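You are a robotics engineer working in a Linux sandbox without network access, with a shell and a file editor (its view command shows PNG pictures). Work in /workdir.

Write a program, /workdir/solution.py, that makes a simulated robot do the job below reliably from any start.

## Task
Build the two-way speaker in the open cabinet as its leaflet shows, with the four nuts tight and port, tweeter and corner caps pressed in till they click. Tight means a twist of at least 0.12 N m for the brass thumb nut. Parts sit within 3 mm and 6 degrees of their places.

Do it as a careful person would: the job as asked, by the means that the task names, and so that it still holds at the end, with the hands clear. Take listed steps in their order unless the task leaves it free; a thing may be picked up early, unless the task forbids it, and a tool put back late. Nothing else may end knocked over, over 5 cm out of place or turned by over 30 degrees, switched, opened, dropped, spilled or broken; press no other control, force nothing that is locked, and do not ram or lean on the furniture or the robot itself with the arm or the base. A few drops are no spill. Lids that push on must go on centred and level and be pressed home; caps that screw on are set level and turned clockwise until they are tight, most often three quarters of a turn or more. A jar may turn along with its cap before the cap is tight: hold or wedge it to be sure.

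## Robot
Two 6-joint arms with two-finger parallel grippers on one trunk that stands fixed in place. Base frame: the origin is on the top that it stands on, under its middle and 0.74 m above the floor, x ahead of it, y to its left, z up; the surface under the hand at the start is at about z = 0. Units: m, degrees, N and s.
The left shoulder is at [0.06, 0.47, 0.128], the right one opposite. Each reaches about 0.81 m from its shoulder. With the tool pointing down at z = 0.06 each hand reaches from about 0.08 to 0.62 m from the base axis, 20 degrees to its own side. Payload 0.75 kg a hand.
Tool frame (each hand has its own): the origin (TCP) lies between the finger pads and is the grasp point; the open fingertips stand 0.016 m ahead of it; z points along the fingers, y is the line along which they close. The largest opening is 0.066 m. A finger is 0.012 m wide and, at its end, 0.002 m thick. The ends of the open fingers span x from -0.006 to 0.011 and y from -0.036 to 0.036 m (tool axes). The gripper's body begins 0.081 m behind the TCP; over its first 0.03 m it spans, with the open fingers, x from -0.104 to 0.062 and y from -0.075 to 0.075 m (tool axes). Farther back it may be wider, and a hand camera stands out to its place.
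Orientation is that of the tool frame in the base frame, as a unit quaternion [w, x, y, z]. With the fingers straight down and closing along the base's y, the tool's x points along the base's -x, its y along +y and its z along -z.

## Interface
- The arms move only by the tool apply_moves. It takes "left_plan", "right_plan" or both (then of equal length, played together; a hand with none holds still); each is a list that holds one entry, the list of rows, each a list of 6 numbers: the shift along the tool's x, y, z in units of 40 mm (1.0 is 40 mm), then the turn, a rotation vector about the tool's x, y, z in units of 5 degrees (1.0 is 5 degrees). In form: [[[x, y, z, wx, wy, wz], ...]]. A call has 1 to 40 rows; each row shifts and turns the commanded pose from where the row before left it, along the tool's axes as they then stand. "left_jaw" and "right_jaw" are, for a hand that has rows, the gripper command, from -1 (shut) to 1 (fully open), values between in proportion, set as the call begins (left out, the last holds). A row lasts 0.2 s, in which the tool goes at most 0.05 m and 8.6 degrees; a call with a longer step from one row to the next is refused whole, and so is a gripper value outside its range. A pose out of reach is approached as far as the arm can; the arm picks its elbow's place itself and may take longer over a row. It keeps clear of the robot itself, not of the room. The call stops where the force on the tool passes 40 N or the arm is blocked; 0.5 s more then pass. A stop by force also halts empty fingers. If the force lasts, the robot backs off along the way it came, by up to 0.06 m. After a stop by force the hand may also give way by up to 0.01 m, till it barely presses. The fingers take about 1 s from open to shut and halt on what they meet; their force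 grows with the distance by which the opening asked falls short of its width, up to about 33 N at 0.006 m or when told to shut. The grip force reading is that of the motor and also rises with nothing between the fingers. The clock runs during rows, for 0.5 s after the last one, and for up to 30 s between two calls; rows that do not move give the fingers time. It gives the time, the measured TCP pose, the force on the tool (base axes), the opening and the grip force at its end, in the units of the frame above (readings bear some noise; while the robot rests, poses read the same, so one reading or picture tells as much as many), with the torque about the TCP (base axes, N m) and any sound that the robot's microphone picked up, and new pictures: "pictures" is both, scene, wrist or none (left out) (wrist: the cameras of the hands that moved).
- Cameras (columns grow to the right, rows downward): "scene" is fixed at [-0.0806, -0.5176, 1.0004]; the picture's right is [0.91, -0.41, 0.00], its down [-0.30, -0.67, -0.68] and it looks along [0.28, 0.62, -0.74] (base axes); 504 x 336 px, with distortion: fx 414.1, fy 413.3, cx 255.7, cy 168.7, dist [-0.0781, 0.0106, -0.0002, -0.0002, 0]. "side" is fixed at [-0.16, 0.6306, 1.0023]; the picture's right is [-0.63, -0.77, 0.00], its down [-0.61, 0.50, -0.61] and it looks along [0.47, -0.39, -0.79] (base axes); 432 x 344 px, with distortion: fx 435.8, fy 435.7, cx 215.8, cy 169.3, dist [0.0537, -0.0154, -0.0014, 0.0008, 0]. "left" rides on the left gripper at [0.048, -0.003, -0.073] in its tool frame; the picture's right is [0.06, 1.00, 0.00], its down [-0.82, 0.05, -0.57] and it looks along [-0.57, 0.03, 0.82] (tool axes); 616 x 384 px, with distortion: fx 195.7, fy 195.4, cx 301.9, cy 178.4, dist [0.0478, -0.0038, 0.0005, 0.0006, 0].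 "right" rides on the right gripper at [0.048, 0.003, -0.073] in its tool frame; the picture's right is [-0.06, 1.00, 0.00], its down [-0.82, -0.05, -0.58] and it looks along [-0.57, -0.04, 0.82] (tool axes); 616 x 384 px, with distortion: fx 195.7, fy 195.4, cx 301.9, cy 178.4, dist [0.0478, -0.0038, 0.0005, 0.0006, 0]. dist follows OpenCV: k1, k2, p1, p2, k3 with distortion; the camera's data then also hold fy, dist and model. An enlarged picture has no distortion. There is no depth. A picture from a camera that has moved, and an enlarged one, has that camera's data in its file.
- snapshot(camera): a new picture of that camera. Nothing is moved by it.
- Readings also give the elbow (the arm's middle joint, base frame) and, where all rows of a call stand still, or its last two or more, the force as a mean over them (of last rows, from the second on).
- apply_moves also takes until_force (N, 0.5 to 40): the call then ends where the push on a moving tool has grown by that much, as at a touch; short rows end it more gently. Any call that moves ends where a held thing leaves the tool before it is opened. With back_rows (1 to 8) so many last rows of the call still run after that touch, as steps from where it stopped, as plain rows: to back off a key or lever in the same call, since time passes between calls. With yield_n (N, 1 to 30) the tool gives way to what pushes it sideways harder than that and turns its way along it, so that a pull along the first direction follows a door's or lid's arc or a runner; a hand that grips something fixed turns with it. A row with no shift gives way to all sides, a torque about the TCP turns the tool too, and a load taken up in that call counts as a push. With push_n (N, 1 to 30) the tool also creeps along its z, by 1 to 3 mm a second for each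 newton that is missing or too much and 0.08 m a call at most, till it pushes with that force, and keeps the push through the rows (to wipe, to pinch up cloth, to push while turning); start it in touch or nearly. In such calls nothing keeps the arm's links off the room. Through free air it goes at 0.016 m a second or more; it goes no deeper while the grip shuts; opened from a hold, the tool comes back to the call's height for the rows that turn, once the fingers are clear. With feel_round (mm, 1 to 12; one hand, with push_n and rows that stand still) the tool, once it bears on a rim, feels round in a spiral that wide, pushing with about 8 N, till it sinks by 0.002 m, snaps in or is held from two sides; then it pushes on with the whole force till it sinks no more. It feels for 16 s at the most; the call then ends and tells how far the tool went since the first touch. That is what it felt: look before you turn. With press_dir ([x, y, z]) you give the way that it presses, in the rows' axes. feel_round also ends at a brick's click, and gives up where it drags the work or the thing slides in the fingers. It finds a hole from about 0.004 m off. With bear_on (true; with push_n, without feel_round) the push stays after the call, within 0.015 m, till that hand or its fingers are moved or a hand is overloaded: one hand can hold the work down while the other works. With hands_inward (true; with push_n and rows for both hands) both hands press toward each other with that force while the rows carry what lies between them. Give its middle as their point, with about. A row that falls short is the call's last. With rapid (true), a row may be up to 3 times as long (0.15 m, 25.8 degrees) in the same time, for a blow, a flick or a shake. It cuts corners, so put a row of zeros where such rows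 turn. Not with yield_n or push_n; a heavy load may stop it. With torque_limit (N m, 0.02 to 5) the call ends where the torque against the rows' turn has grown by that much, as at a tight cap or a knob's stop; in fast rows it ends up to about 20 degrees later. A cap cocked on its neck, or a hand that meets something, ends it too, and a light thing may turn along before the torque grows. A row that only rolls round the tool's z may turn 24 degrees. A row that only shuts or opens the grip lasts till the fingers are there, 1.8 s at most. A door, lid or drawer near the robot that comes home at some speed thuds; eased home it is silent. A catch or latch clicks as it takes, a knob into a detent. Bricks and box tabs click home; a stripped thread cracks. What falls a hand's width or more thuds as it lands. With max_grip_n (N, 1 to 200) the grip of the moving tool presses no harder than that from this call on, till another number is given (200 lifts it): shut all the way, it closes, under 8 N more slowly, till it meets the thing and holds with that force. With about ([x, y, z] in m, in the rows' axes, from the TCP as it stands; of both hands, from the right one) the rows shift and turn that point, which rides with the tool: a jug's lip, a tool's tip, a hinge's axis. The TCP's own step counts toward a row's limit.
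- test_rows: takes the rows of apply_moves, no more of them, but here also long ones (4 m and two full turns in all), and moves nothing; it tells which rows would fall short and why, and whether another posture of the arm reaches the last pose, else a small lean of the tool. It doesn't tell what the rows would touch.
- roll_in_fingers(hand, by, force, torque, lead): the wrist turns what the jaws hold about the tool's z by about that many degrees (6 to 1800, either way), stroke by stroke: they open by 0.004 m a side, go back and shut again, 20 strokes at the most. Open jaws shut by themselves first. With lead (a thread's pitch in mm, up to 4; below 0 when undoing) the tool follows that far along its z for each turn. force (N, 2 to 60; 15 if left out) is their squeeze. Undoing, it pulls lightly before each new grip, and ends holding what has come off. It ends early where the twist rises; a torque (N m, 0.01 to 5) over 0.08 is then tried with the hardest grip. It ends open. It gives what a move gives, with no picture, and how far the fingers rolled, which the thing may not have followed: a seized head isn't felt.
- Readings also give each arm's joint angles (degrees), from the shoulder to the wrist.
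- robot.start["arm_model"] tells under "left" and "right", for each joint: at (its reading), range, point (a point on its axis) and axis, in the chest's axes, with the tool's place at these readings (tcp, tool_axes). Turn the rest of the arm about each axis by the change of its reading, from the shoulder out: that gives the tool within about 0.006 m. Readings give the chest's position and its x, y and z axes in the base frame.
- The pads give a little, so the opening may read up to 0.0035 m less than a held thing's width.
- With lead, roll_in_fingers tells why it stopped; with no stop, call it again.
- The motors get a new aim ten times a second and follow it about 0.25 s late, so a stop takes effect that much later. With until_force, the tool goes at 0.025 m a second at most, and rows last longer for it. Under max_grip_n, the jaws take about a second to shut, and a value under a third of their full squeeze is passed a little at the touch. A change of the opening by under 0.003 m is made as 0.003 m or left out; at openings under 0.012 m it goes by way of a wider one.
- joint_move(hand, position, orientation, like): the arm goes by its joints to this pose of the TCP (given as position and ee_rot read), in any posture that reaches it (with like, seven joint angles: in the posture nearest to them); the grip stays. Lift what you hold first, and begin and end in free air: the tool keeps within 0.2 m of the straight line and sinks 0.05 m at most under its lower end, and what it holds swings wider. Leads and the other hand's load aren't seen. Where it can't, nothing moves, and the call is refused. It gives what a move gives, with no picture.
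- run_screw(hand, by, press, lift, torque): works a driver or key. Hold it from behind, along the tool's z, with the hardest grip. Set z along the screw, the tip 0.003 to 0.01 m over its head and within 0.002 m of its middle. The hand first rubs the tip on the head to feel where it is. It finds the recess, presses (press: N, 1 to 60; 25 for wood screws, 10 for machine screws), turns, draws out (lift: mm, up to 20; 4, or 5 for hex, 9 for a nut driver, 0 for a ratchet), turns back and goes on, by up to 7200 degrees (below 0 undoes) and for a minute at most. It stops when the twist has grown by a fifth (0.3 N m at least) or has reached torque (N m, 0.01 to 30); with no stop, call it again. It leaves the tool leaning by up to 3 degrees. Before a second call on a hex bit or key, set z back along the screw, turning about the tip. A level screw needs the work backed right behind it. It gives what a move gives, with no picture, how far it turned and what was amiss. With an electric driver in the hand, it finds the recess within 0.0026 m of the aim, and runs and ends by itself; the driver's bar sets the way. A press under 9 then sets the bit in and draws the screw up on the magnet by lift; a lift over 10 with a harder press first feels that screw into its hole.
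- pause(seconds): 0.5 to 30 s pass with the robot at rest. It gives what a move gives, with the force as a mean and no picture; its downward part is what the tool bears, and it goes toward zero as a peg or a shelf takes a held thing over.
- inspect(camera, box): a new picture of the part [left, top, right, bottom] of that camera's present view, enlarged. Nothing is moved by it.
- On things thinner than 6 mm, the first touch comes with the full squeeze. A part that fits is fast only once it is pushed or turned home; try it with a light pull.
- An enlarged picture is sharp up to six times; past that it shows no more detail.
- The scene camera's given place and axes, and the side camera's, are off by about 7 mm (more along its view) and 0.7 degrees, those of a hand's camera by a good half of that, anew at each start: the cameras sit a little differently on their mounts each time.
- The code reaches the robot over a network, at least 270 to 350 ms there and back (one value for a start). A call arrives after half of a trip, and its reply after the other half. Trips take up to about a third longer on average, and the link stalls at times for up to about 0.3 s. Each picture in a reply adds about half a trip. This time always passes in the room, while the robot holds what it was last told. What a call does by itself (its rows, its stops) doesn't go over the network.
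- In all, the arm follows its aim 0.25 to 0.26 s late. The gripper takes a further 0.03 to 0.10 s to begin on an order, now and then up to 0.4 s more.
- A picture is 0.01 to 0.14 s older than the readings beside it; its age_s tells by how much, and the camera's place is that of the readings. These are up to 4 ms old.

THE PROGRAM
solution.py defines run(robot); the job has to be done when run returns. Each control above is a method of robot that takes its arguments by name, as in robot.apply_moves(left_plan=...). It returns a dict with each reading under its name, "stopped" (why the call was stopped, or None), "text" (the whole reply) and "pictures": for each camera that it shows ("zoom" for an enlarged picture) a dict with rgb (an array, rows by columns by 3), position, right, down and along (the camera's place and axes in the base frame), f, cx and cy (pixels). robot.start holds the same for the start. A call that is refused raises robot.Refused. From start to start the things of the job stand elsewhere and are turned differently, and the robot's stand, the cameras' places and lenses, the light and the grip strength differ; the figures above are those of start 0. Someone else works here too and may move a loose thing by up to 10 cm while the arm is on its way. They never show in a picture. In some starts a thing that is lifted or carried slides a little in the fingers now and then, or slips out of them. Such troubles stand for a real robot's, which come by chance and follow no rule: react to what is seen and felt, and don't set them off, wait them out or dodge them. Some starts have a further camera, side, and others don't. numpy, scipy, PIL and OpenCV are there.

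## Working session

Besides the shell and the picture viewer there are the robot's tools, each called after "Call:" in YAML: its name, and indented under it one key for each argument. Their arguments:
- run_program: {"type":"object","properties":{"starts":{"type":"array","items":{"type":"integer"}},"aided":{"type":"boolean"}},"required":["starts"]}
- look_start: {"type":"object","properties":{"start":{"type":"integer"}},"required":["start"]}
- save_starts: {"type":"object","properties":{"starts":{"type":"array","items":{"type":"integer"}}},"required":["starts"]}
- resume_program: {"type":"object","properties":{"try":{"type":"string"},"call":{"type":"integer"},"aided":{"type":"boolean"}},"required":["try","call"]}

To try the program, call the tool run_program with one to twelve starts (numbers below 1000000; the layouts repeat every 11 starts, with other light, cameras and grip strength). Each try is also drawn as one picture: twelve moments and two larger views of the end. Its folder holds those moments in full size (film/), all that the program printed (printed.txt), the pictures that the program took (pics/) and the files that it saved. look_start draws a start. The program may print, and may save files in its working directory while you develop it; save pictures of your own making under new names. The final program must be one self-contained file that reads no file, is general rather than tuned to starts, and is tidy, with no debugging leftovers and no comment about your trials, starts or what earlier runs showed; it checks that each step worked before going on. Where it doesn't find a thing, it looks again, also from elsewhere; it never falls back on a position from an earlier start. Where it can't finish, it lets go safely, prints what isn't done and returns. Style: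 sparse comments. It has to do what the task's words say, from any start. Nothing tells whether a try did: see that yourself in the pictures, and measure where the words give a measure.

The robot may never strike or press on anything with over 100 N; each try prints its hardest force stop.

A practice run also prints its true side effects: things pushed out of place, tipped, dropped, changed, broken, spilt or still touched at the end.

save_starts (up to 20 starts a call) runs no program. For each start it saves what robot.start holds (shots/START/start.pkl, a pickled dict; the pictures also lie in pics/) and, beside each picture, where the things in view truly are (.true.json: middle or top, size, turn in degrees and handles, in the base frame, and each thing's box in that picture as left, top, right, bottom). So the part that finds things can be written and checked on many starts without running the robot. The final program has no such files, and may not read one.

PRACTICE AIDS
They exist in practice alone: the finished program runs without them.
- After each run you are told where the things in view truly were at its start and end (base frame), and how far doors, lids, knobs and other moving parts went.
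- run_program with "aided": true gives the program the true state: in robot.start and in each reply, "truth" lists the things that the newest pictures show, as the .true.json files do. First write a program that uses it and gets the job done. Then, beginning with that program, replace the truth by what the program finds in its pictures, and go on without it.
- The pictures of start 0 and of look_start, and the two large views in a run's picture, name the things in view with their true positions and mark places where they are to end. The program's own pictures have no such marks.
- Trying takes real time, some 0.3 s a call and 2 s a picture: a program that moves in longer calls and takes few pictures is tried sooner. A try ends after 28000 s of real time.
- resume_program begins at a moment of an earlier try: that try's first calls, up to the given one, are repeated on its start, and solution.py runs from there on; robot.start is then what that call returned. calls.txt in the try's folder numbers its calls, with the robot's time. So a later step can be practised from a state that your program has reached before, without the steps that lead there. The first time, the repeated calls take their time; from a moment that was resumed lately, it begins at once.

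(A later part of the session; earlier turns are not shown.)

```bash
cd /workdir && cat src/p5_scout.py src/p4_bench.py
```

```text
# ---------------------------------------------------------------- keeping track of the parts

SURVEY = {"right": [(90, -90), (260, -90), (430, -90), (600, -90)],
          "left": [(80, 190), (230, 160), (380, 160), (520, 180), (490, 450), (340, 450), (190, 450)]}


def perched(T):
    """Whether a loose part lies on the speaker rather than on the bench."""
    return bool(T[2, 3] > 50)


def lying_spread(kind, T, doubt):
    """How far a loose part may be from a guess. The baffle can lie tipped on its rest, and anything on the speaker."""
    if kind is BAFFLE:
        return doubt * np.array([1, 1, .5, .008, .008, .01])
    rise, tip = (doubt / 3, .02 * doubt) if perched(T) else (.5, .002)
    return np.array([doubt, doubt, rise, tip, tip, .025 * doubt if kind.period else .001])


class Scout(Bench):
    def loose(self, kind):
        return [thing for thing in self.things if thing.kind.part is kind]

    def missing(self, kind):
        held = [arm.held for arm in (self.left, self.right) if arm.held]
        return kind.count - sum(thing.kind.part is kind for thing in self.things + self.fitted + held)

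    def find_cabinet(self):
        cameras = [name for name in ("scene", "side") if name in self.robot.start["pictures"]]
        for needed in (.6, .25):
            views = [View(self.robot.snapshot(camera=name)["pictures"][name]) for name in cameras]
            found = [spot for view in views for spot in spots(view, table_shade([view]), CABINET, most=1)]
            score, T = max(found, key=lambda spot: spot[0], default=(0, None))
            if score > needed:
                self.cabinet.T = T
                return
            for arm in (self.left, self.right):
                self.travel(arm, pose((330, 600 * arm.sign, 280), downward(0)))
        raise Trouble("the cabinet was not found")

    def overview(self, arm, target, heading=0., lean=(0, 0)):
        T = self.vantage(arm, np.r_[target[:2], 0], 370, heading, lean)
        if T is None:
            return []
        self.use(arm)
        self.travel(arm, T, **({} if arm.held else {"opening": FULL_OPENING}))
        view = View(self.robot.inspect(camera=arm.side, box=[162, 0, 442, 175])["pictures"]["zoom"], arm)
        keep('s', view)
        return [view]

    def survey(self, lean=(0, 0), earlier=()):
        views = list(earlier)
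        for arm in (self.right, self.left):
            own = [view for target in SURVEY[arm.side] for view in self.overview(arm, target, 0, lean)]
            if arm.table is None:
                arm.table = table_shade(own)
            views += own
        back = [(550, y, 0) for y in range(0, 500, 50)]
        self.leaflet.find([view for view in views if view.shows(app(inv(view.eye), back)).any()])
        self.things = [self.cabinet]
        for kind in KIT:
            self.identify(kind, views)
        self.rests += [Thing(BAFFLE, levelled(thing.T)) for thing in self.loose(BAFFLE)]
        return views

    def vacant(self, T):
        return not self.leaflet.covers(T[:3, 3]) and all(
            thing.distance(np.r_[T[:2, 3], thing.T[2, 3] + 3]) > 1 + 5 * (thing.height < 15) for thing in self.things)

    def in_sight(self, view, T):
        point, eye = app(inv(self.cabinet.T), [T[:3, 3], view.eye[:3, 3]])
        return not any(covered(point[None], eye, CABINET.shape, z)[0] for z in (45, FRONT))

    def identify(self, kind, views):
        """Adds the missing parts of a kind that these pictures show."""
        wanted = self.missing(kind)
        if wanted <= 0:
            return
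        lift = 12 if kind is BAFFLE else 0
        hits = [(score, shifted(T, UP * lift), view) for view in views for score, T in spots(view, view.arm.table, kind)
                if score > (.3 if kind is BAFFLE else .45) and self.vacant(T)]
        places = []
        for score, T, view in sorted(hits, key=lambda hit: -hit[0]):
            place = next((p for p in places if norm(p[0][1][:2, 3] - T[:2, 3]) < np.min(kind.shape) + 8), None)
            if place is None:
                places.append([(score, T, view)])
            else:
                place.append((score, T, view))
        verdicts = []
        for place in places[:wanted + 6]:
            fits = []
            for score, T, view in place[:3]:
                found = locate([view], kind.edges, T, lying_spread(kind, T, 8 if lift else 3), 4 if lift else 2)
                fits.append((found.share, found.T, view))
                if found.share > .75:
                    break
            share, T, view = max(fits, key=lambda entry: entry[0])
            if share > (.3 if place[0][0] > .85 else .5):
                verdicts.append((2 * place[0][0] + share, Thing(kind, T, view)))
            if sum(score > 2.6 for score, _ in verdicts) >= wanted:
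                break
        verdicts.sort(key=lambda verdict: -verdict[0])
        log('identify', kind.name, [(round(float(m), 2), t.T[:2, 3].round(0)) for m, t in verdicts])
        self.things += [thing for _, thing in verdicts[:wanted]]
        self.traces += [Thing(kind, thing.T) for _, thing in verdicts[:wanted]]

    def identify_fallen(self, kind, views):
        """Adds a part that these pictures show lying in another way than upright."""
        hits = [(score, Thing(stance, T, view)) for stance in kind.stances[1:] if stance in PATTERNS for view in views
                for score, T in spots(view, view.arm.table, stance)
                if score > .4 and self.vacant(T) and self.in_sight(view, T)]
        log('fallen', kind.name, [(round(float(m), 2), kind.stances.index(t.kind), t.T[:2, 3].round(0)) for m, t in hits])
        tried = []
        for _, thing in sorted(hits, key=lambda hit: -hit[0]):
            if len(tried) < 3 and all(norm(thing.T[:2, 3] - place) > 15 for place in tried):
                tried.append(thing.T[:2, 3])
                self.things.append(thing)
                if self.examine(thing):
                    return

    def perches(self, near):
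        """Where something dropped near this point may lie on the speaker: on its front, or in the woofer's cone."""
        places = [flat(x, y, FRONT) for x, y, _ in lattice((-63, -99), (64, 100), 18).reshape(-1, 3)]
        if self.has(WOOFER):
            places = [shifted(T, UP * 4 * (abs(T[:2, 3] - WOOFER_HOLE).max() < 47)) for T in places
                      if norm(T[:2, 3] - WOOFER_HOLE) > 33]
            places += [flat(*WOOFER_HOLE, 85.5, angle * DEG) @ pose((21, 0, 0), turn(1, -32 * DEG))
                       for angle in range(0, 360, 30)]
        return sorted((self.cabinet.T @ T for T in places), key=lambda T: norm(T[:2, 3] - near[:2]))[:40]

    def identify_perched(self, kind, near):
        """Adds a part that has fallen onto the speaker."""
        arm, places = self.left, self.perches(near)
        middle = np.mean(places, 0)[:3, 3]
        bearing = arm.bearing(middle)
        stand = self.vantage(arm, middle, 190 + kind.height, bearing, .3 * turn(2, bearing)[:2, 0])
        if stand is None:
            return
        self.use(arm)
        self.travel(arm, stand, opening=FULL_OPENING)
        view = self.look(arm, np.vstack([Thing(kind, T).corners() for T in places]), 1)
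        taken = [Thing(thing.kind, self.cabinet.T @ thing.T) for thing in self.fitted if not thing.kind.period]
        best = 0, None
        for T in places:
            for stance in kind.stances:
                score, _, found = self.fit_stance(view, stance, T)
                free = all(thing.distance(found.T[:3, 3] + 5 * UP) > 3 for thing in taken)
                if score > best[0] and free and abs(gap(T, found.T)[2]) < 4.5:
                    best = score, Thing(stance, found.T)
                    log('perched', kind.name, kind.stances.index(stance), score, found.share, gap(self.cabinet.T, found.T) * [1, 1, 1, 57, 57, 57])
        keep('perch', view, T=best[1].T if best[1] else T, kind=kind.name, stance=kind.stances.index(best[1].kind) if best[1] else 0, cab=self.cabinet.T, near=near, fitted=[(t.kind.name, t.T) for t in self.fitted])
        if best[1]:
            self.things.append(best[1])
            self.examine(best[1])

    def search(self, kind, near=None):
        """Looks for a part that is missing: near where it was, then all over the bench."""
        self.upset.add(kind)
        known = len(self.loose(kind))
        for lean in ((0, 0), (.35, 0), (-.3, .3), (0, -.4)) if near is not None else ():
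            views = self.overview(self.left if near[1] > 40 else self.right, near, 0, lean)
            for step in (self.identify, self.identify_fallen):
                step(kind, views)
                if len(self.loose(kind)) > known:
                    return
            if not any(lean) and self.has(BAFFLE) and self.cabinet.distance(np.r_[near[:2], 40]) < 40:
                self.identify_perched(kind, near)
                if len(self.loose(kind)) > known:
                    return
        for lean in ((0, 0), (.3, .25), (-.25, -.3)):
            views = self.survey(lean)
            if self.missing(kind):
                self.identify_fallen(kind, views)
            if self.loose(kind):
                return
        raise Trouble(f"no {kind.name} was found")

    def examine(self, thing):
        """Finds out from close by how a part lies. Says whether it is there, and forgets it if it isn't."""
        part, middle = thing.kind.part, app(thing.T, UP * thing.height / 2)
        size, ground = np.hypot(np.max(part.shape), part.height / 2), thing.T if perched(thing.T) else flat(*middle[:2])
        stands = [(arm, self.vantage(arm, middle, 130 + 2 * size, arm.bearing(middle) + turned,
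                                     .4 * turn(2, arm.bearing(middle) + aside)[:2, 0]))
                  for turned, aside in ((0, 0), (1, 1), (-1, -1)) for arm in
                  ((self.left, self.right) if middle[1] > 0 else (self.right, self.left))]
        best = Fit(ground), part
        for arm, T in [stand for stand in stands if stand[1] is not None][:3]:
            self.use(arm)
            self.travel(arm, T, opening=FULL_OPENING)
            view = self.look(arm, middle + (size + 8) * np.r_[np.eye(3), -np.eye(3)], 1)
            verdicts = sorted((self.fit_stance(view, stance, ground) for stance in part.stances), key=lambda v: -v[0])
            _, stance, found = verdicts[0]
            keep('examine', view, T=found.T, kind=part.name, stance=part.stances.index(stance), middle=middle)
            log('examine', part.name, [(part.stances.index(s), round(m), round(f.share, 2)) for m, s, f in verdicts], found.T[:2, 3])
            if found.share > best[0].share:
                best = found, stance
            if found.share > .7:
                break
        found, stance = best
        if found.share < .55:
            self.things.remove(thing)
            return False
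        thing.kind, thing.height, thing.T, thing.examined = stance, stance.height, found.T, True
        return True

    def fit_stance(self, view, stance, ground):
        """How well a way of lying explains the picture: edges that are found count for it, the others against it."""
        model = plain(stance.likeness) if perched(ground) else stance.likeness
        spread = lying_spread(stance, ground, 5) * [1, 1, 1, 1, 1, 1.6]
        yaws = np.arange(0, stance.period, min(np.pi / 6, 14 / np.max(stance.shape))) if stance.period else [0]
        found = max((locate([view], model, ground @ flat(0, 0, 0, yaw), spread) for yaw in yaws), key=merit)
        return merit(found), stance, found

    def sight(self, arm, thing, doubt=4.):
        """Takes a close look at a loose part. Says whether it is still there."""
        view = self.look(arm, thing.corners(margin=2 * doubt), 1)
        model = plain(thing.kind.edges) if perched(thing.T) else thing.kind.edges
        found = locate([view], model, thing.T, lying_spread(thing.kind, thing.T, doubt))
        keep('sight', view, T=found.T, kind=thing.kind.name, stance=thing.kind.part.stances.index(thing.kind))
        log('sight', thing.kind.name, found.share, found.count, gap(thing.T, found.T)[:3])
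        if found.share > .55:
            thing.T = found.T
        return found.share > .55

    # The speaker is followed by the edges of the cabinet or, once that is shut, of its front.

    def has(self, kind):
        return any(thing.kind is kind for thing in self.fitted)

    def speaker_edges(self, eye):
        if self.has(BAFFLE):
            front = [thing for thing in self.fitted if thing.kind in (TWEETER, PORT, WOOFER)]
            edges = [rim((70., 110.), FRONT, -YELLOWER - .3 * LIGHTER, count=160, trim=4)]
            edges[0][facing(edges[0], eye), 9:12] = ANY
            edges += [rim(radius, FRONT, ANY, at, count) for kind, radius, at, count in
                      ((WOOFER, 40., WOOFER_HOLE, 48), (TWEETER, 17.5, TWEETER_HOLE, 24), (PORT, 16.4, PORT_HOLE, 24))
                      if not self.has(kind)]
            edges = np.vstack(edges + [moved(plain(thing.kind.edges), thing.T)(eye) for thing in front])
            edges = edges[edges[:, 2] > FRONT - 1]
            blockers = [thing for thing in self.fitted if thing.kind in (NUT, WASHER, CAP)]
        else:
            edges, blockers = cabinet_edges(eye), self.fitted
        for thing in blockers:
            local, top = inv(thing.T), 2 if thing.kind is BOARD else thing.kind.height
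            edges = edges[~covered(app(local, edges[:, :3]), app(local, eye), np.add(thing.kind.shape, 3.), top)]
            if thing.kind is BLOCK:
                edges = edges[thing.distance(edges[:, :3]) > 6]
        foot = rim((70., 110.), 0, -LIGHTER, count=80, trim=4)
        return np.vstack([edges, foot[facing(foot, eye) & (norm(eye[:2]) > 250)]])

    def comb(self, view, guess, stray, free=2e-4):
        """Searches a picture for the speaker, up to stray mm from the guess."""
        step = min(stray, 17)
        spread = [step, step, 200 * free, free, free, .008 * step]
        shifts = lattice([-stray + step] * 2, [stray] * 2, 2 * step).reshape(-1, 3)
        return max((locate([view], self.speaker_edges, shifted(guess, shift), spread, 3) for shift in shifts),
                   key=lambda found: found.count)

    def sight_speaker(self, arm, stray=0):
        """Says whether the hand's camera finds the speaker where it was thought to be."""
        view, guess = self.look(arm), levelled(self.cabinet.T)
        if arm.held:
            view.hide(arm.held.corners(view.tool @ arm.grip, 1))
        found = fit([view], self.speaker_edges, guess, [2.5, 2.5, .04, 2e-4, 2e-4, .015], 2.5)
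        if found.share < .7:
            found = self.comb(view, guess, stray or 7)
        keep('speaker', view, T=found.T, fitted=[(t.kind.name, t.T) for t in self.fitted])
        log('speaker', found.share, found.rough, found.count, gap(guess, found.T)[:3], gap(guess, found.T)[3:] / DEG)
        if found.rough > (.55 if self.has(BAFFLE) and not stray else .7) and found.count > (40 if stray else 24):
< truncated lines 271-281 >
...ng)))
        if arm.held:
            view.hide(arm.held.corners(error @ arm.tool @ arm.grip))
        found = self.comb(view, guess, stray, free)
        keep('speaker', view, T=found.T, fitted=[(t.kind.name, t.T) for t in self.fitted])
        log('watch', stray, found.share, found.rough, found.count, gap(guess, found.T)[:3], gap(guess, found.T)[3:] / DEG)
        return found.T if found.rough > .68 and found.count > 40 else None

    def mark_speaker(self):
        seen = self.watch(51, .015) if self.scene_error is None else self.watch(3)
        if seen is not None:
            self.scene_error = seen @ inv(levelled(self.cabinet.T))

    def follow_speaker(self):
        """Says whether the fixed camera finds the speaker."""
        for stray in (5, 119) if self.scene_error is not None else ():
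            seen = self.watch(stray)
            if seen is not None:
                self.cabinet.T = levelled(inv(self.scene_error) @ seen)
                return True
        return False

    def find_speaker(self):
        """Looks for the speaker from high up, with the hand whose view is free."""
        self.follow_speaker()
        arm = self.right if self.left.held and self.left.held.kind in (BAFFLE, WOOFER) else self.left
        for turned, lean in ((0, (0, 0)), (0, (.3, .3)), (-1, (-.3, 0))):
            top = app(self.cabinet.T, (0, 0, 80))
            T = self.vantage(arm, top, 270, arm.bearing(top) + turned, lean)
            if T is None:
                continue
            self.use(arm)
            self.travel(arm, T)
            if self.sight_speaker(arm, 119):
                return self.use(self.left)
        raise Trouble("the cabinet was lost from sight")

# ---------------------------------------------------------------- moving and looking about the bench

GAZE = 12 * DEG
FIXTURES = [Thing(Kind("mast", 45., 900), flat(0, 0))] + [
    Thing(Kind("arm base", radius, height), flat(60, y))
    for y in (-470, 470) for radius, height in ((118., 70), (90., 180))]
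OTHER_KIT = Thing(Kind("other kit", (300, 300), 55), flat(400, -470))


def hand_points(opening, bulk=0.):
    """Points on the gripper, in the tool's frame: fingers, rail, cameras and wrist. bulk widens the body."""
    points = []
    for up in (0, 6, 13, 21, 30, 42, 55, 68, 82):
        front, back = min(8.3 + .2 * up, 20), max(-1.8 - .45 * up, -31)
        points += [(x, side * (opening / 2 + y), TIP - up) for side in (-1, 1) for y in (0, min(1.6 + .46 * up, 28))
                   for x in (back, (back + front) / 2, front)]
    points += [(x, y, z) for x in (-22 - .6 * bulk, 22 + .6 * bulk) for y in (-80, -54, -27, 0, 27, 54, 80)
               for z in (-78, -102)]
    points += [(x, y * (22 + bulk), z) for x, z in ((-42, -83), (-62, -100), (-83, -91), (-104, -82), (-116, -107))
               for y in (-1, -.5, 0, .5, 1)]
    points += [(x, y, z) for x, z in ((42, -72), (53, -62), (66, -74)) for y in (-13, 13)]
    points += [(x, y, z) for x, y in outline(42 + .5 * bulk, count=8) for z in (-130, -170, -215)]
    return np.array(points, float)


class Leaflet:
    """The tent card behind the cabinet. T is the middle of its front edge."""
    LEAN = 29 * DEG

    def __init__(self):
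        self.T, self.half = flat(530, 240), 280.

    def distance(self, points):
        x, y, z = np.moveaxis(app(inv(self.T), points), -1, 0)
        beyond = np.stack([z * np.sin(self.LEAN) - x * np.cos(self.LEAN), abs(y) - self.half, z - 285])
        return norm(np.moveaxis(np.maximum(beyond, 0), 0, -1)) + np.minimum(beyond.max(0), 0)

    def covers(self, point):
        x, y, _ = app(inv(self.T), point)
        return x > -5 and abs(y) < self.half

    def find(self, views):
        """Its pale face tells where it stands along the bench, and its edges how far back."""
        slope = turn(1, self.LEAN) @ UP
        lines = np.array([(x, 0, 0) + up * slope for x in (535, 555) for up in (6, 14)])
        face = lattice((0, -120), (1, 620), 4) + lines[:, None]
        pale = np.sum([painted(view, face, view.arm.table, [PAPER]) for view in views], 0).max(0)
        middle = face[0, np.convolve(np.sign(pale), np.ones(105), "same").argmax(), 1]
        edges = np.vstack([segment((0, -205, 1), (0, 205, 1), slope, -YELLOWER, 60)] +
                          [segment((0, y, 1), (0, y, 1) + 150 * slope, (0, -np.sign(y), 0), -YELLOWER, 25)
                           for y in (-210, 210)])
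        found = max((fit(views, lambda eye: edges, flat(x, middle + y), [20, 8, .5, .002, .04, .03], 10)
                     for x in (530, 545, 560) for y in (-12, 0, 12)), key=lambda found: found.count)
        log('leaflet', middle, found.share, found.count, found.T[:3, 3], yaw_of(found.T) / DEG)
        self.T, self.half = (found.T, 211.) if found.share > .35 else (flat(530, middle), 225.)


class Bench:
    """Both arms, and what is known of the things around them."""

    def __init__(self, robot):
        self.robot = robot
        self.left, self.right = Arm(robot, "left"), Arm(robot, "right")
        self.cabinet = Thing(CABINET, np.eye(4))
        self.things, self.leaflet = [self.cabinet], Leaflet()
        self.fitted, self.rests, self.traces, self.scene_error = [], [], [], None
        self.upset, self.seat_ways = set(), []

    def room(self, points, things):
        """Distance from each point to the nearest of these things and of the fixtures."""
        return np.min([thing.distance(points) for thing in [self.leaflet] + FIXTURES + things], 0)

    def clearance(self, arm, poses, opening=None):
        points = hand_points(arm.opening if opening is None else opening)
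        if arm.held:
            points = np.r_[points, arm.held.corners(arm.grip)]
        swept = np.array([app(T, points) for T in poses])
        return min(self.room(swept, self.things + [OTHER_KIT]).min(), swept[..., 2].min())

    def raised(self, arm, T, height):
        above = shifted(T, UP * max(height - T[2, 3], 0))
        inward = -turn(2, arm.bearing(T[:3, 3]))[:, 0]
        for pull in range(0, 150, 6):
            if arm.reaches(shifted(above, pull * inward)):
                return shifted(above, pull * inward)
        return T

    def travel(self, arm, goal, **options):
        """Goes up as far as needed, across, and down to the goal."""
        start, best = arm.tool, None
        for height in (0, 70, 100, 130, 160, 190, 230, 280):
            a, b = self.raised(arm, start, height), self.raised(arm, goal, height)
            qa, qb = arm.joints(a), arm.joints(b)
            way = [arm.place(qa + (qb - qa) * t) for t in np.linspace(0, 1, 16)]
            length = sum(norm(A[:3, 3] - B[:3, 3]) for A, B in zip(way, way[1:]))
            swing = sum(norm(gap(A, B)[3:]) for A, B in zip(way, way[1:]))
            spare = self.clearance(arm, way, max(arm.opening, options.get("opening", 0)))
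            spare -= min(22, 3 + length / 4 + 30 * swing)
            if best is None or spare > best[0] + 1:
                best = spare, a, b, qa, qb, length, swing
            if spare > 0:
                break
        _, a, b, qa, qb, length, swing = best
        rows = int(max(length / (24 if arm.held else 32), swing / (5.8 * DEG))) + 2
        path = [arm.joints(T) for T in between(start, a, 20)] if norm(gap(start, a)) > 1 else []
        path += [qa + (qb - qa) * (t - np.sin(2 * np.pi * t) / 16) for t in np.arange(1, rows + 1) / rows]
        path += [arm.joints(T) for T in between(b, goal, 18)] if norm(gap(b, goal)) > 1 else []
        if arm.drive(path, **{"rest": 2, **options}):
            raise Setback(f"the {arm.side} arm was stopped on its way")

    def vantage(self, arm, target, distance, heading, lean=(0, 0)):
        """A pose from which the hand's camera looks at a point, as nearly from the wanted side as it can."""
        outward = turn(2, arm.bearing(target))[:, 0]
        for extra in np.r_[0:62:4, -8:-40:-8] * DEG:
            for more in (0, 40, 80):
                ray = unit(np.r_[lean, -1] + np.tan(extra) * outward)
                R = rot(unit(np.cross(-UP, ray)) * np.arccos(-ray[2])) @ downward(heading, GAZE)
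                T = pose(target - (distance + more) * ray - R @ arm.mount[:3, 3], R)
                if arm.reaches(T, 4 * DEG) and self.clearance(arm, [T], FULL_OPENING) > 25:
                    return T
        return None

    def look(self, arm, points=None, margin=1.15):
        """A picture by the hand's camera (without an arm, by the fixed one), enlarged round any given points."""
        camera, box = arm.side if arm else "scene", None
        if points is not None:
            wide = View(self.robot.start["pictures"][camera])
            pixels = np.clip(wide.project(app(inv(arm.tool @ arm.mount if arm else wide.eye), points)), 0, wide.size)
            extent = wide.size * max(((pixels.max(0) - pixels.min(0)) * margin / wide.size).max(), 1 / 5.9)
            if extent[0] < .7 * wide.size[0]:
                corner = np.clip((pixels.max(0) + pixels.min(0) - extent) / 2, 0, wide.size - extent)
                box = [int(v) for v in np.r_[corner, corner + extent]]
        reply = self.robot.inspect(camera=camera, box=box) if box else self.robot.snapshot(camera=camera)
        return View(next(iter(reply["pictures"].values())), arm)

    def park(self, arm):
        rest = pose((300, 480 * arm.sign, 250), downward(0))
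        if norm(arm.tool[:3, 3] - rest[:3, 3]) > 30:
            self.travel(arm, rest)

    def use(self, arm):
        """Gets the other arm out of the way."""
        self.park(self.right if arm is self.left else self.left)

    # The readings are off by some degrees per joint. Pictures of the cabinet and of the fingers tell by how much.

    def calibration_poses(self, arm):
        target = app(self.cabinet.T, (0, 0, 70))
        bearing = arm.bearing(target)
        side, out = turn(2, bearing)[:2, 1], turn(2, bearing)[:2, 0]
        if arm is self.left:
            plan = [(0, 280, 0, 0), (-65, 210, .25, 0), (-140, 200, 0, -.2), (-80, 270, -.3, .2), (0, 180, 0, -.15),
                    (70, 230, -.25, .15), (140, 200, .1, 0), (60, 200, .3, .35)]
        else:
            plan = [(0, 340, 0, .3), (-70, 300, .3, .5), (-125, 300, -.3, .8), (0, 420, -.4, 1.2), (70, 290, -.3, .5),
                    (125, 320, .3, .8), (20, 250, .1, 1.1)]
        poses = [self.vantage(arm, target, distance, bearing + roll * DEG, a * side + b * out)
                 for roll, distance, a, b in plan]
        return [T for T in poses if T is not None]

    def calibrate(self):
        for attempt in range(3):
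            sightings = []
            for arm in (self.left, self.right):
                self.sight_cabinet(arm, sightings)
                self.park(arm)
            for _ in range(3):
                counts = [sum(view.arm is arm and not own for view, own, _ in sightings)
                          for arm in (self.left, self.right)]
                if counts[0] < 6 or counts[1] < 4:
                    break
                misfits = self.adjust(sightings)
                if misfits.max() < 5:
                    return
                del sightings[misfits.argmax()]
            self.find_cabinet()
        raise Trouble("the arms could not be calibrated on the cabinet")

    def sight_cabinet(self, arm, sightings):
        good = 0
        self.use(arm)
        for number, T in enumerate(self.calibration_poses(arm)):
            self.travel(arm, T, opening=(66, 30, 66, 48)[number % 4], pictures="wrist")
            wide = View(arm.reply["pictures"][arm.side], arm)
            fingers = locate([wide], finger_edges(arm.opening), np.eye(4), [2, 2, 4, .01, .01, .02], 2,
                             [inv(arm.mount)])
            if fingers.share > .6:
                sightings.append((wide, True, Fit(inv(arm.mount) @ fingers.T, information=fingers.information)))
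            doubt = (1, .4, .25, .15)[min(good, 3)]
            found = self.free_fit(wide, self.cabinet.T, doubt)
            if found.share < .6 and doubt < 1:
                found = self.free_fit(wide, self.cabinet.T, 1)
            if found.share < .6:
                continue
            close = self.look(arm, self.cabinet.corners(wide.eye @ found.T), 1.05)
            found = fit([close], cabinet_edges, found.T, [9, 9, 9, .1, .1, .1], 2, [np.eye(4)])
            log('cal', arm.side, number, 'fingers', round(fingers.share, 2), 'cab', round(found.share, 2), found.count)
            if found.share > .6:
                sightings.append((close, False, found))
                good += 1
                if good < 4:
                    self.adjust(sightings)

    def free_fit(self, view, guess, doubt):
        """The cabinet in the camera's frame, with little trust in where the camera is."""
        spread = np.array([22, 22, 10, .07, .07, .08]) * doubt
        fits = [locate([view], cabinet_edges, guess @ flat(0, 0, 0, half), spread, 5, [inv(view.eye)])
                for half in ((0, np.pi) if doubt == 1 else (0,))]
        fits = [fit([view], cabinet_edges, inv(view.eye) @ f.T, [30, 30, 30, .2, .2, .2], 3, [np.eye(4)]) for f in fits]
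        return max(fits, key=lambda found: found.count)

    def adjust(self, sightings):
        """Solves for both arms' errors and the cabinet's pose. Returns each sighting's misfit."""
        arms = [self.left, self.right]
        floor = np.diag(np.array([.25, .25, .25, .07 * DEG, .07 * DEG, .07 * DEG]) ** 2)
        terms = []
        for view, own, found in sightings:
            scatter = np.linalg.inv(found.information + np.diag([1e-3] * 3 + [10] * 3)) + floor
            terms.append((arms.index(view.arm), view.q, own, found.T, np.linalg.cholesky(np.linalg.inv(scatter)).T))
        view, _, found = next(sighting for sighting in sightings if not sighting[1])
        standing = levelled(view.eye @ found.T)
        per_arm = np.r_[np.array([.8, .4, .4, 3, 3, 3]) * DEG, 5, 5, 1, .2 * DEG, .2 * DEG, 0, 4, 4, 6, [.5 * DEG] * 3]
        spread = np.r_[per_arm, per_arm, 300, 300, 0, 0, 0, 1]

        def apply(x):
            x = x * spread
            for arm, own in zip(arms, x[:36].reshape(2, 3, 6)):
                arm.offset, arm.mount = own[0], nudged(arm.stated_mount, own[2])
                arm.base = nudged(pose(arm.shoulder), own[1]) @ pose(-arm.shoulder)
            self.cabinet.T = nudged(standing, x[36:])

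        def misfit(x):
            apply(x)
            out = [x]
            for k, q, own, seen, weight in terms:
                arm = arms[k]
                expected = inv(arm.mount) if own else inv(arm.place(q) @ arm.mount) @ self.cabinet.T
                out.append(weight @ gap(seen, expected))
            return np.concatenate(out)

        answer = least_squares(misfit, np.zeros(len(spread)), method="lm", ftol=1e-4)
        apply(answer.x)
        misfits = norm(answer.fun[len(spread):].reshape(-1, 6))
        log('adj', misfits.max(), self.cabinet.T[:3, 3], yaw_of(self.cabinet.T) / DEG)
        return misfits
```

```bash
cd /workdir && cat src/p0_geo.py src/p1_arm.py src/p2_view.py
```

```text
"""Builds the two-way speaker. Lengths are in mm, angles in radians, poses are 4x4 matrices."""
from itertools import cycle

import cv2
import numpy as np
from scipy.optimize import least_squares
from scipy.spatial.transform import Rotation

DEG = np.pi / 180
UP = np.array([0., 0., 1.])


class Trouble(Exception):
    """The job can't go on."""


class Setback(Trouble):
    """A step did not work, and can be tried again."""


# ---------------------------------------------------------------- geometry

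def rot(vector):
    return cv2.Rodrigues(np.array(vector, float))[0]


def rotvec(R):
    sine = np.array([R[2, 1] - R[1, 2], R[0, 2] - R[2, 0], R[1, 0] - R[0, 1]]) / 2
    if np.trace(R) < 0:
        return Rotation.from_matrix(R).as_rotvec()
    return unit(sine) * np.arctan2(norm(sine), (np.trace(R) - 1) / 2)


def turn(axis, angle):
    i, j = (axis + 1) % 3, (axis + 2) % 3
    R = np.eye(3)
    R[i, i] = R[j, j] = np.cos(angle)
    R[j, i] = np.sin(angle)
    R[i, j] = -R[j, i]
    return R


def pose(p=(0, 0, 0), R=None):
    T = np.eye(4)
    T[:3, 3] = p
    if R is not None:
        T[:3, :3] = R
    return T


def flat(x, y, z=0., yaw=0.):
    return pose((x, y, z), turn(2, yaw))


def inv(T):
    return pose(-T[:3, :3].T @ T[:3, 3], T[:3, :3].T)


def app(T, points):
    return np.asarray(points, float) @ T[:3, :3].T + T[:3, 3]


def shifted(T, by):
    return pose(T[:3, 3] + by, T[:3, :3])


def nudged(T, step):
    """T moved by a shift and a turn along its own axes."""
    return T @ pose(step[:3], rot(step[3:]))


def gap(A, B):
    """The step that nudges A into B."""
    D = inv(A) @ B
    return np.r_[D[:3, 3], rotvec(D[:3, :3])]


def norm(v):
    return np.linalg.norm(v, axis=-1)


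def unit(v):
    return v / (norm(v)[..., None] + 1e-12)


def yaw_of(T):
    return np.arctan2(T[1, 0] - T[0, 1], T[0, 0] + T[1, 1])


def tilt_of(T):
    return np.arccos(np.clip(T[2, 2], -1, 1))


def levelled(T):
    return flat(T[0, 3], T[1, 3], 0, yaw_of(T))


def downward(yaw, pitch=0.):
    """Fingers down; the camera sits on the side opposite to yaw, and pitch swings the tips toward it."""
    return turn(2, yaw) @ np.diag([-1., 1., -1.]) @ turn(1, pitch)


# ---------------------------------------------------------------- arm

UPPER_ARM = np.array([59.55, 0., 300.])
FOREARM, HAND = 300., 200.
JOINT_RANGE = np.array([[-172, -100, 14, -100, 12, -172], [172, 67, 172, 100, 123, 172]]) * DEG
STIFFNESS = np.array([43., 265., 227., 10., 37., 10.]) * 1000
FULL_OPENING = 66.
TIP = 16.


def camera_pose(picture):
    U, _, V = np.linalg.svd(np.array([picture["right"], picture["down"], picture["along"]]).T)
    return pose(np.array(picture["position"]) * 1000, U @ V)


class Arm:
    """One arm. Poses are true ones: the readings corrected by the calibrated base and joint offsets."""

    def __init__(self, robot, side):
        self.robot, self.side = robot, side
        self.sign = 1 if side == "left" else -1
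        self.shoulder = np.array([60., 470. * self.sign, 128.])
        self.base, self.offset = np.eye(4), np.zeros(6)
        self.mount_samples = []
        self.sounds = ""
        self.read(robot.start)
        self.mount = self.stated_mount.copy()
        self.command = self.q.copy()
        self.held, self.grip, self.table = None, None, None

    def chain(self, q):
        """Tool pose and Jacobian."""
        m = self.sign
        R1 = turn(2, -m * q[0])
        R2 = R1 @ turn(1, q[1])
        R3 = R2 @ turn(1, q[2])
        R4 = R3 @ turn(2, -m * q[3])
        R5 = R4 @ turn(1, q[4])
        elbow = self.shoulder + R2 @ UPPER_ARM
        wrist = elbow + FOREARM * R3[:, 2]
        tcp = wrist + HAND * R5[:, 2]
        axes = np.array([-m * UP, R1[:, 1], R1[:, 1], -m * R3[:, 2], R4[:, 1], -m * R5[:, 2]])
        levers = tcp - np.array([self.shoulder, self.shoulder, elbow, wrist, wrist, wrist])
        return pose(tcp, R5 @ turn(2, -m * q[5])), np.r_[np.cross(axes, levers).T, axes.T]

    def angles(self, T):
        w = T[:3, 3] - HAND * T[:3, 2] - self.shoulder
        upper, crook = norm(UPPER_ARM), np.arctan2(UPPER_ARM[0], UPPER_ARM[2])
        bend = np.arccos(np.clip((w @ w - upper ** 2 - FOREARM ** 2) / (2 * upper * FOREARM), -1, 1))
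        swing = np.arctan2(w[1], w[0])
        lift = np.arctan2(norm(w[:2]), w[2]) - np.arctan2(FOREARM * np.sin(bend), upper + FOREARM * np.cos(bend))
        M = (turn(2, swing) @ turn(1, lift + bend)).T @ T[:3, :3]
        return np.array([-self.sign * swing, lift - crook, bend + crook, -self.sign * np.arctan2(M[1, 2], M[0, 2]),
                         np.arccos(np.clip(M[2, 2], -1, 1)), -self.sign * np.arctan2(M[2, 1], -M[2, 0])])

    def joints(self, T):
        return self.angles(inv(self.base) @ T) - self.offset

    def place(self, q):
        return self.base @ self.chain(q + self.offset)[0]

    def reaches(self, T, spare=0.):
        q = self.joints(T)
        stretched = min(q[2], q[2] + self.offset[2]) < 22 * DEG + spare
        return not stretched and bool(((q > JOINT_RANGE[0] + spare) & (q < JOINT_RANGE[1] - spare)).all())

    def bearing(self, point):
        return np.arctan2(point[1] - self.shoulder[1], point[0] - self.shoulder[0])

    @property
    def tool(self):
        return self.place(self.q)

    def read(self, reply):
        q = np.array(reply[self.side + "_joint angles"])[[0, 1, 3, 4, 5, 6]] * DEG
        w, x, y, z = reply[self.side + "_ee_rot"]
        seen = pose(np.array(reply[self.side + "_position"]) * 1000, Rotation.from_quat([x, y, z, w]).as_matrix())
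        T, J = self.chain(q)
        miss = np.r_[seen[:3, 3] - T[:3, 3], rotvec(seen[:3, :3] @ T[:3, :3].T)]
        weight = 1 / np.array([.12] * 3 + [.06 * DEG] * 3)
        self.q = q + np.linalg.lstsq(np.r_[J * weight[:, None], np.eye(6) / (.045 * DEG)],
                                     np.r_[miss * weight, np.zeros(6)], rcond=None)[0]
        self.opening = reply[self.side + "_opening"] * 1000
        self.reply = reply
        self.sounds += str(reply.get("heard") or "")
        if self.side in reply["pictures"]:
            self.mount_samples.append(inv(self.chain(self.q)[0]) @ camera_pose(reply["pictures"][self.side]))
            first = self.mount_samples[0]
            self.stated_mount = nudged(first, np.mean([gap(first, M) for M in self.mount_samples], 0))

    def play(self, q):
        """Friction makes each joint trail its command: the middle and half the width of that lag."""
        far = (norm(self.chain(q)[0][:2, 3] - self.shoulder[:2]) - 350) / 100
        return (np.array([0, -.545 - .41 * far, .07 + .175 * far, 0, -.1 * far, 0]) * DEG,
                np.array([.14, .85 + .18 * far, .39, .16, .22, .17]) * DEG)

    def resync(self):
        self.command = self.q + self.play(self.q)[0]

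    def send(self, commands, opening=None, **options):
        """Plays joint commands, one row each. Returns why the robot stopped, if it did."""
        rows, before = [], self.chain(self.command)[0]
        for previous, command in zip([self.command] + commands, commands):
            step = gap(before, self.chain(command)[0])
            parts = int(max(norm(step[:3]) / 46, norm(step[3:]) / (8 * DEG))) + 1
            for k in range(1, parts + 1):
                after = self.chain(previous + (command - previous) * k / parts)[0]
                step = gap(before, after)
                rows.append(np.round(np.r_[step[:3] / 40, step[3:] / (5 * DEG)], 6).tolist())
                before = after
        if opening is not None:
            options[self.side + "_jaw"] = float(np.clip(2 * opening / FULL_OPENING - 1, -1, 1))
        self.command = commands[-1]
        return self.run_rows(rows, options)

    def run_rows(self, rows, options):
        for k in range(0, len(rows), 40):
            self.read(self.robot.apply_moves(**{self.side + "_plan": [rows[k:k + 40]]}, **options))
            if self.reply["stopped"]:
                self.resync()
                if self.held and "left the tool" in self.reply["stopped"]:
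                    raise Setback(f"the {self.held.kind.name} slipped out of the fingers")
                return self.reply["stopped"]
        return None

    def drive(self, path, rest=0, free=True, **options):
        """Follows joint positions, taking up the play wherever a joint turns back."""
        start, at, command = self.q.copy(), self.q.copy(), self.command.copy()
        way, commands = np.zeros(6), []
        for q in path:
            moves = abs(q - at) > .04 * DEG
            way[moves] = np.sign(q - at)[moves]
            at[moves] = q[moves]
            middle, half = self.play(q)
            command = np.where(way != 0, at + middle + way * half, command)
            commands.append(command)
        stopped = self.send(commands + [command] * rest, **options)
        if free and not stopped:
            middle, half = self.play(self.q)
            lag = np.clip(self.command - self.q, middle - half, middle + half)
            moved = (way != 0) & (abs(self.q - start) > .12 * DEG)
            self.command = self.q + np.where(moved, middle + way * half, lag)
        return stopped

    def along(self, poses, **options):
        return self.drive([self.joints(T) for T in poses], **options)

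    def line(self, goal, pace=15., **options):
        return self.along(between(self.tool, goal, pace), **options)

    def settle(self, goal, point=(0, 0, TIP), within=.6, drop=5., tries=4):
        """Brings a point that rides with the tool to its place. Returns the sideways miss.

        The joints follow best while they keep their direction, so every trim is part of a slow descent."""
        for attempt in range(tries):
            for height, pace in ((drop, 5.), (drop * .45, .9), (0, .8)):
                if self.line(shifted(goal, height * UP), pace, rest=1):
                    return np.inf
            miss = app(goal, point) - app(self.tool, point)
            log('  settle', miss, (self.q - self.joints(goal)) / DEG, self.q / DEG)
            if norm(miss[:2]) < within * (1 + .2 * attempt) and abs(miss[2]) < 2:
                break
            drop = min(drop, 4.)
        return norm(miss[:2])

    def press(self, force, rows=6, rest=2):
        """Bears straight down with about that many newtons more than now."""
        J = self.chain(self.q + self.offset)[1]
        extra = J[:3].T @ (-force * UP) / STIFFNESS
        return self.send([self.command + extra * min(k / rows, 1) for k in range(1, rows + rest + 1)])

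    def roll(self, angle, pace, **options):
        """Turns the last joint alone, clockwise as seen from behind the hand, by at most pace in a row."""
        count = int(abs(angle) / pace) + 1
        rows = [[0, 0, 0, 0, 0, float(angle / count / (5 * DEG))]] * count
        self.command = self.command - [0, 0, 0, 0, 0, self.sign * angle]
        return self.run_rows(rows, options)

    def relax(self):
        """Takes the load off whatever the hand bears on."""
        neutral = self.q + self.play(self.q)[0]
        self.send([self.command + (neutral - self.command) * k / 3 for k in (1, 2, 3)])

    def jaws(self, opening, **options):
        return self.send([self.command], opening=opening, **options)


def between(A, B, pace):
    """Poses on the straight way from A to B, at most pace mm apart."""
    spin = rotvec(A[:3, :3].T @ B[:3, :3])
    count = int(max(norm(B[:3, 3] - A[:3, 3]) / pace, norm(spin) / (min(pace / 3, 6) * DEG))) + 1
    return [pose(A[:3, 3] + (B[:3, 3] - A[:3, 3]) * k / count, A[:3, :3] @ rot(spin * k / count))
            for k in range(1, count + 1)]


# ---------------------------------------------------------------- pictures and edge fitting

class View:
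    """A picture and where it was taken from."""

    def __init__(self, picture, arm=None):
        self.image = picture["rgb"]
        self.size = np.array(self.image.shape[1::-1])
        self.f = np.array([picture["f"], picture.get("fy", picture["f"])])
        self.centre = np.array([picture["cx"], picture["cy"]], float)
        self.k = np.array(picture.get("dist", np.zeros(5)), float)
        self.stated = camera_pose(picture)
        self.arm, self.blurs, self.screens = arm, {}, []
        if arm:
            self.opening = arm.opening

    @property
    def q(self):
        return self.arm.angles(self.stated @ inv(self.arm.stated_mount))

    @property
    def tool(self):
        return self.arm.place(self.q)

    @property
    def eye(self):
        return self.tool @ self.arm.mount if self.arm else self.stated

    def blurred(self, sigma):
        sigma = 2 ** max(round(np.log2(sigma / .8)), 0) * .8
        if sigma not in self.blurs:
            self.blurs[sigma] = cv2.GaussianBlur(self.image.astype(np.float32), (0, 0), sigma)
        return self.blurs[sigma]

    def sample(self, pixels, sigma):
        grid = pixels.astype(np.float32).reshape(-1, pixels.shape[-2], 2)
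        colours = cv2.remap(self.blurred(sigma), grid, None, cv2.INTER_LINEAR, borderMode=cv2.BORDER_REPLICATE)
        return colours.reshape(pixels.shape[:-1] + (3,))

    def project(self, X):
        z = np.maximum(X[..., 2], 1.)
        x, y = X[..., 0] / z, X[..., 1] / z
        if self.k.any():
            k, r = self.k, np.minimum(x * x + y * y, 6)
            gain = 1 + k[0] * r + k[1] * r * r
            x, y = (x * gain + 2 * k[2] * x * y + k[3] * (r + 2 * x * x),
                    y * gain + k[2] * (r + 2 * y * y) + 2 * k[3] * x * y)
        return np.stack([x, y], -1) * self.f + self.centre

    def hide(self, points):
        """Notes that something with these corners stands in the way."""
        self.screens.append(app(inv(self.eye), points))

    def shows(self, X, past_fingers=True):
        """Which points, given in the camera's frame, are in the picture and behind neither fingers nor screens."""
        pixels = self.project(X)
        seen = (X[..., 2] > 20) & (pixels > 2).all(-1) & (pixels < self.size - 3).all(-1)
        outlines = list(self.screens)
        if self.arm and past_fingers:
            outlines += [app(inv(self.arm.mount), finger_outline(self.opening, side)) for side in (-1, 1)]
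        slope = X[..., :2] / np.maximum(X[..., 2:], 1.)
        for corners in outlines:
            hull = cv2.convexHull((corners[:, :2] / corners[:, 2:]).astype(np.float32))[:, 0]
            sides = unit(np.roll(hull, -1, 0) - hull)
            normals = np.c_[sides[:, 1], -sides[:, 0]]
            seen &= (slope @ normals.T - (hull * normals).sum(1)).max(-1) > (.012 if self.arm else .002)
        return seen


def finger_outline(opening, side):
    points = np.array([[8.2, 0, 16], [8.2, 1.6, 16], [-1.8, 0, 16], [-30, 6, -58], [15.6, 18, -21],
                       [15.6, 250, -21], [-30, 250, -58], [15, 6, -58]])
    return (points + [0, opening / 2, 0]) * [1, side, 1]


def image_frame(view, T, edges):
    """Pixels of edge points, the normals that point to their inner side, and the tangents."""
    X = app(T, edges[:, :3])
    pixels = view.project(X)
    tangents = unit(view.project(X + .1 * edges[:, 3:6] @ T[:3, :3].T) - pixels)
    normals = np.c_[-tangents[:, 1], tangents[:, 0]]
    inward = view.project(X + .1 * edges[:, 6:9] @ T[:3, :3].T) - pixels
    return pixels, normals * np.where((normals * inward).sum(1) < 0, -1, 1)[:, None], tangents


def contrast(change, edges):
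    """Colour change across edges: along each edge's own colour direction, or in any direction if it has none."""
    wanted = edges[:, None, 9:12]
    return np.where(wanted.any(-1), (change * wanted).sum(-1), norm(change) / 1.7)


def visible_edges(view, T, model):
    edges = model(inv(T)[:3, 3])
    return edges[view.shows(app(T, edges[:, :3]), getattr(model, "past_fingers", True))]


def find_edges(view, T, edges, reach):
    """The best edge within reach pixels of each point, and whether there is one."""
    pixels, normals, tangents = image_frame(view, T, edges)
    step = max(1., reach / 8)
    count = int(np.ceil(reach / step)) + 2
    offsets = np.arange(-count, count + 1) * step
    scan = pixels[:, None] + offsets[:, None] * normals[:, None]
    profile = sum(view.sample(scan + k * step * tangents[:, None], .8 * step) for k in (-1.5, 0, 1.5)) / 3
    strength = contrast(profile[:, 2:] - profile[:, :-2], edges)
    middle = strength[:, 1:-1]
    peaks = (middle >= strength[:, 2:]) & (middle >= strength[:, :-2]) & (middle > 2.5)
    score = np.sqrt(np.clip(middle, 0, 40)) * peaks * np.exp(-.8 * (offsets[2:-2] / reach) ** 2)
    rows, best = np.arange(len(edges)), score.argmax(1) + 1
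    a, b, c = strength[rows, best - 1], strength[rows, best], strength[rows, best + 1]
    found = offsets[best + 1] + step * np.clip(.5 * (a - c) / np.minimum(a - 2 * b + c, -1e-6), -1, 1)
    return pixels + found[:, None] * normals, normals, score.max(1) > 0


class Fit:
    """A pose, the share of the model's edges that were found there (rough: or close by), and how firmly they fix it."""

    def __init__(self, T, share=0., count=0, information=None, rough=0.):
        self.T, self.share, self.count, self.information, self.rough = T, share, count, information, rough


def merit(found):
    return found.count * (2.5 - 1.5 / found.share) if found.count else -999


def fit(views, model, guess, spread, reach=3., frames=None, start=None):
    """Lays a model's edges onto the pictures. spread is how far the pose may stray from the guess, per axis."""
    frames = frames or [inv(view.eye) for view in views]
    T, prior = guess if start is None else start, np.diag(1 / np.asarray(spread, float) ** 2)
    for width in (reach, reach / 2, reach / 4, 0, 0):
        matches, total = [], 0
        for view, frame in zip(views, frames):
            edges = visible_edges(view, frame @ T, model)
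            if len(edges) < 4:
                continue
            scale = view.f[0] / np.median(app(frame @ T, edges[:, :3])[:, 2])
            span = max(width * scale, .45 * scale, 2.)
            found, normals, good = find_edges(view, frame @ T, edges, span)
            matches.append((view, frame, edges[good, :3], found[good], normals[good], span, max(.7, .25 * scale)))
            total += len(edges)
        if sum(len(match[2]) for match in matches) < 8:
            return Fit(T)
        for _ in range(3):
            information, pull, inliers, near = np.zeros((6, 6)), np.zeros(6), 0, 0
            for view, frame, points, found, normals, span, slack in matches:
                C = frame @ T
                X = app(C, points)
                pixels = view.project(X)
                miss = ((found - pixels) * normals).sum(1)
                slope = np.stack([((view.project(X + .1 * C[:3, k]) - pixels) * normals).sum(1) * 10
                                  for k in range(3)], 1)
                J = np.c_[slope, np.cross(points, slope)]
                weight = 1 / (1 + (miss / max(slack * .6, span / 5)) ** 2) / slack ** 2
                information += J.T @ (J * weight[:, None])
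                pull += J.T @ (miss * weight)
                inliers += int((abs(miss) < slack).sum())
                near += int((abs(miss) < 2.2 * slack).sum())
            T = nudged(T, np.linalg.solve(information + prior, pull - prior @ gap(guess, T)))
    return Fit(T, inliers / total, inliers, information, near / total)


def hunt(view, model, guess, spread, frame=None, keep=3, draws=700):
    """A random search for poses whose edges show in the picture. Returns the few best ones."""
    frame = inv(view.eye) if frame is None else frame
    edges = visible_edges(view, frame @ guess, model)
    if len(edges) < 8:
        return [guess]
    edges = edges[::len(edges) // 110 + 1]
    scale = view.f[0] / np.median(app(frame @ guess, edges[:, :3])[:, 2])
    stray = max(max(spread[:2]), spread[5] * norm(edges[:, :2]).mean() * (spread[5] > 0))
    random, steps, C = np.random.default_rng(0), np.zeros((1, 6)), frame @ guess
    for shrink in (1, .4, .2, .1):
        blur = float(np.clip(stray * shrink * scale / 5, 1, 2.5 * scale + 1))
        noise = random.normal(size=(draws * (2 if shrink == 1 else 1), 6)) * spread * shrink
        steps = np.r_[steps, steps[random.integers(len(steps), size=len(noise))] + noise]
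        turns = (C[:3, :3] @ Rotation.from_rotvec(steps[:, 3:]).as_matrix()).astype(np.float32)
        X = (turns @ edges[:, :3].T).transpose(2, 0, 1) + app(C, steps[:, :3])
        pixels = view.project(X)
        tangents = unit(view.project(X + .1 * (turns @ edges[:, 3:6].T).transpose(2, 0, 1)) - pixels)
        inward = view.project(X + .1 * (turns @ edges[:, 6:9].T).transpose(2, 0, 1)) - pixels
        across = unit(inward - tangents * (inward * tangents).sum(-1, keepdims=True)) * 1.2 * blur
        change = view.sample(pixels + across, blur) - view.sample(pixels - across, blur)
        score = np.tanh(contrast(change, edges) / 14).mean(0) - .01 * ((steps / spread) ** 2).sum(1) / 2
        steps = steps[np.argsort(-score)[:20]]
    poses = []
    for T in (nudged(guess, step) for step in steps):
        if all(norm(app(T, edges[:, :3]) - app(other, edges[:, :3])).max() > 1.5 for other in poses):
            poses.append(T)
    return poses[:keep]


def locate(views, model, guess, spread, reach=2., frames=None):
    spread = np.asarray(spread, float)
    starts = [guess] + hunt(views[0], model, guess, spread, frames and frames[0])
    return max((fit(views, model, guess, spread, reach, frames, T) for T in starts), key=lambda found: found.share)
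```

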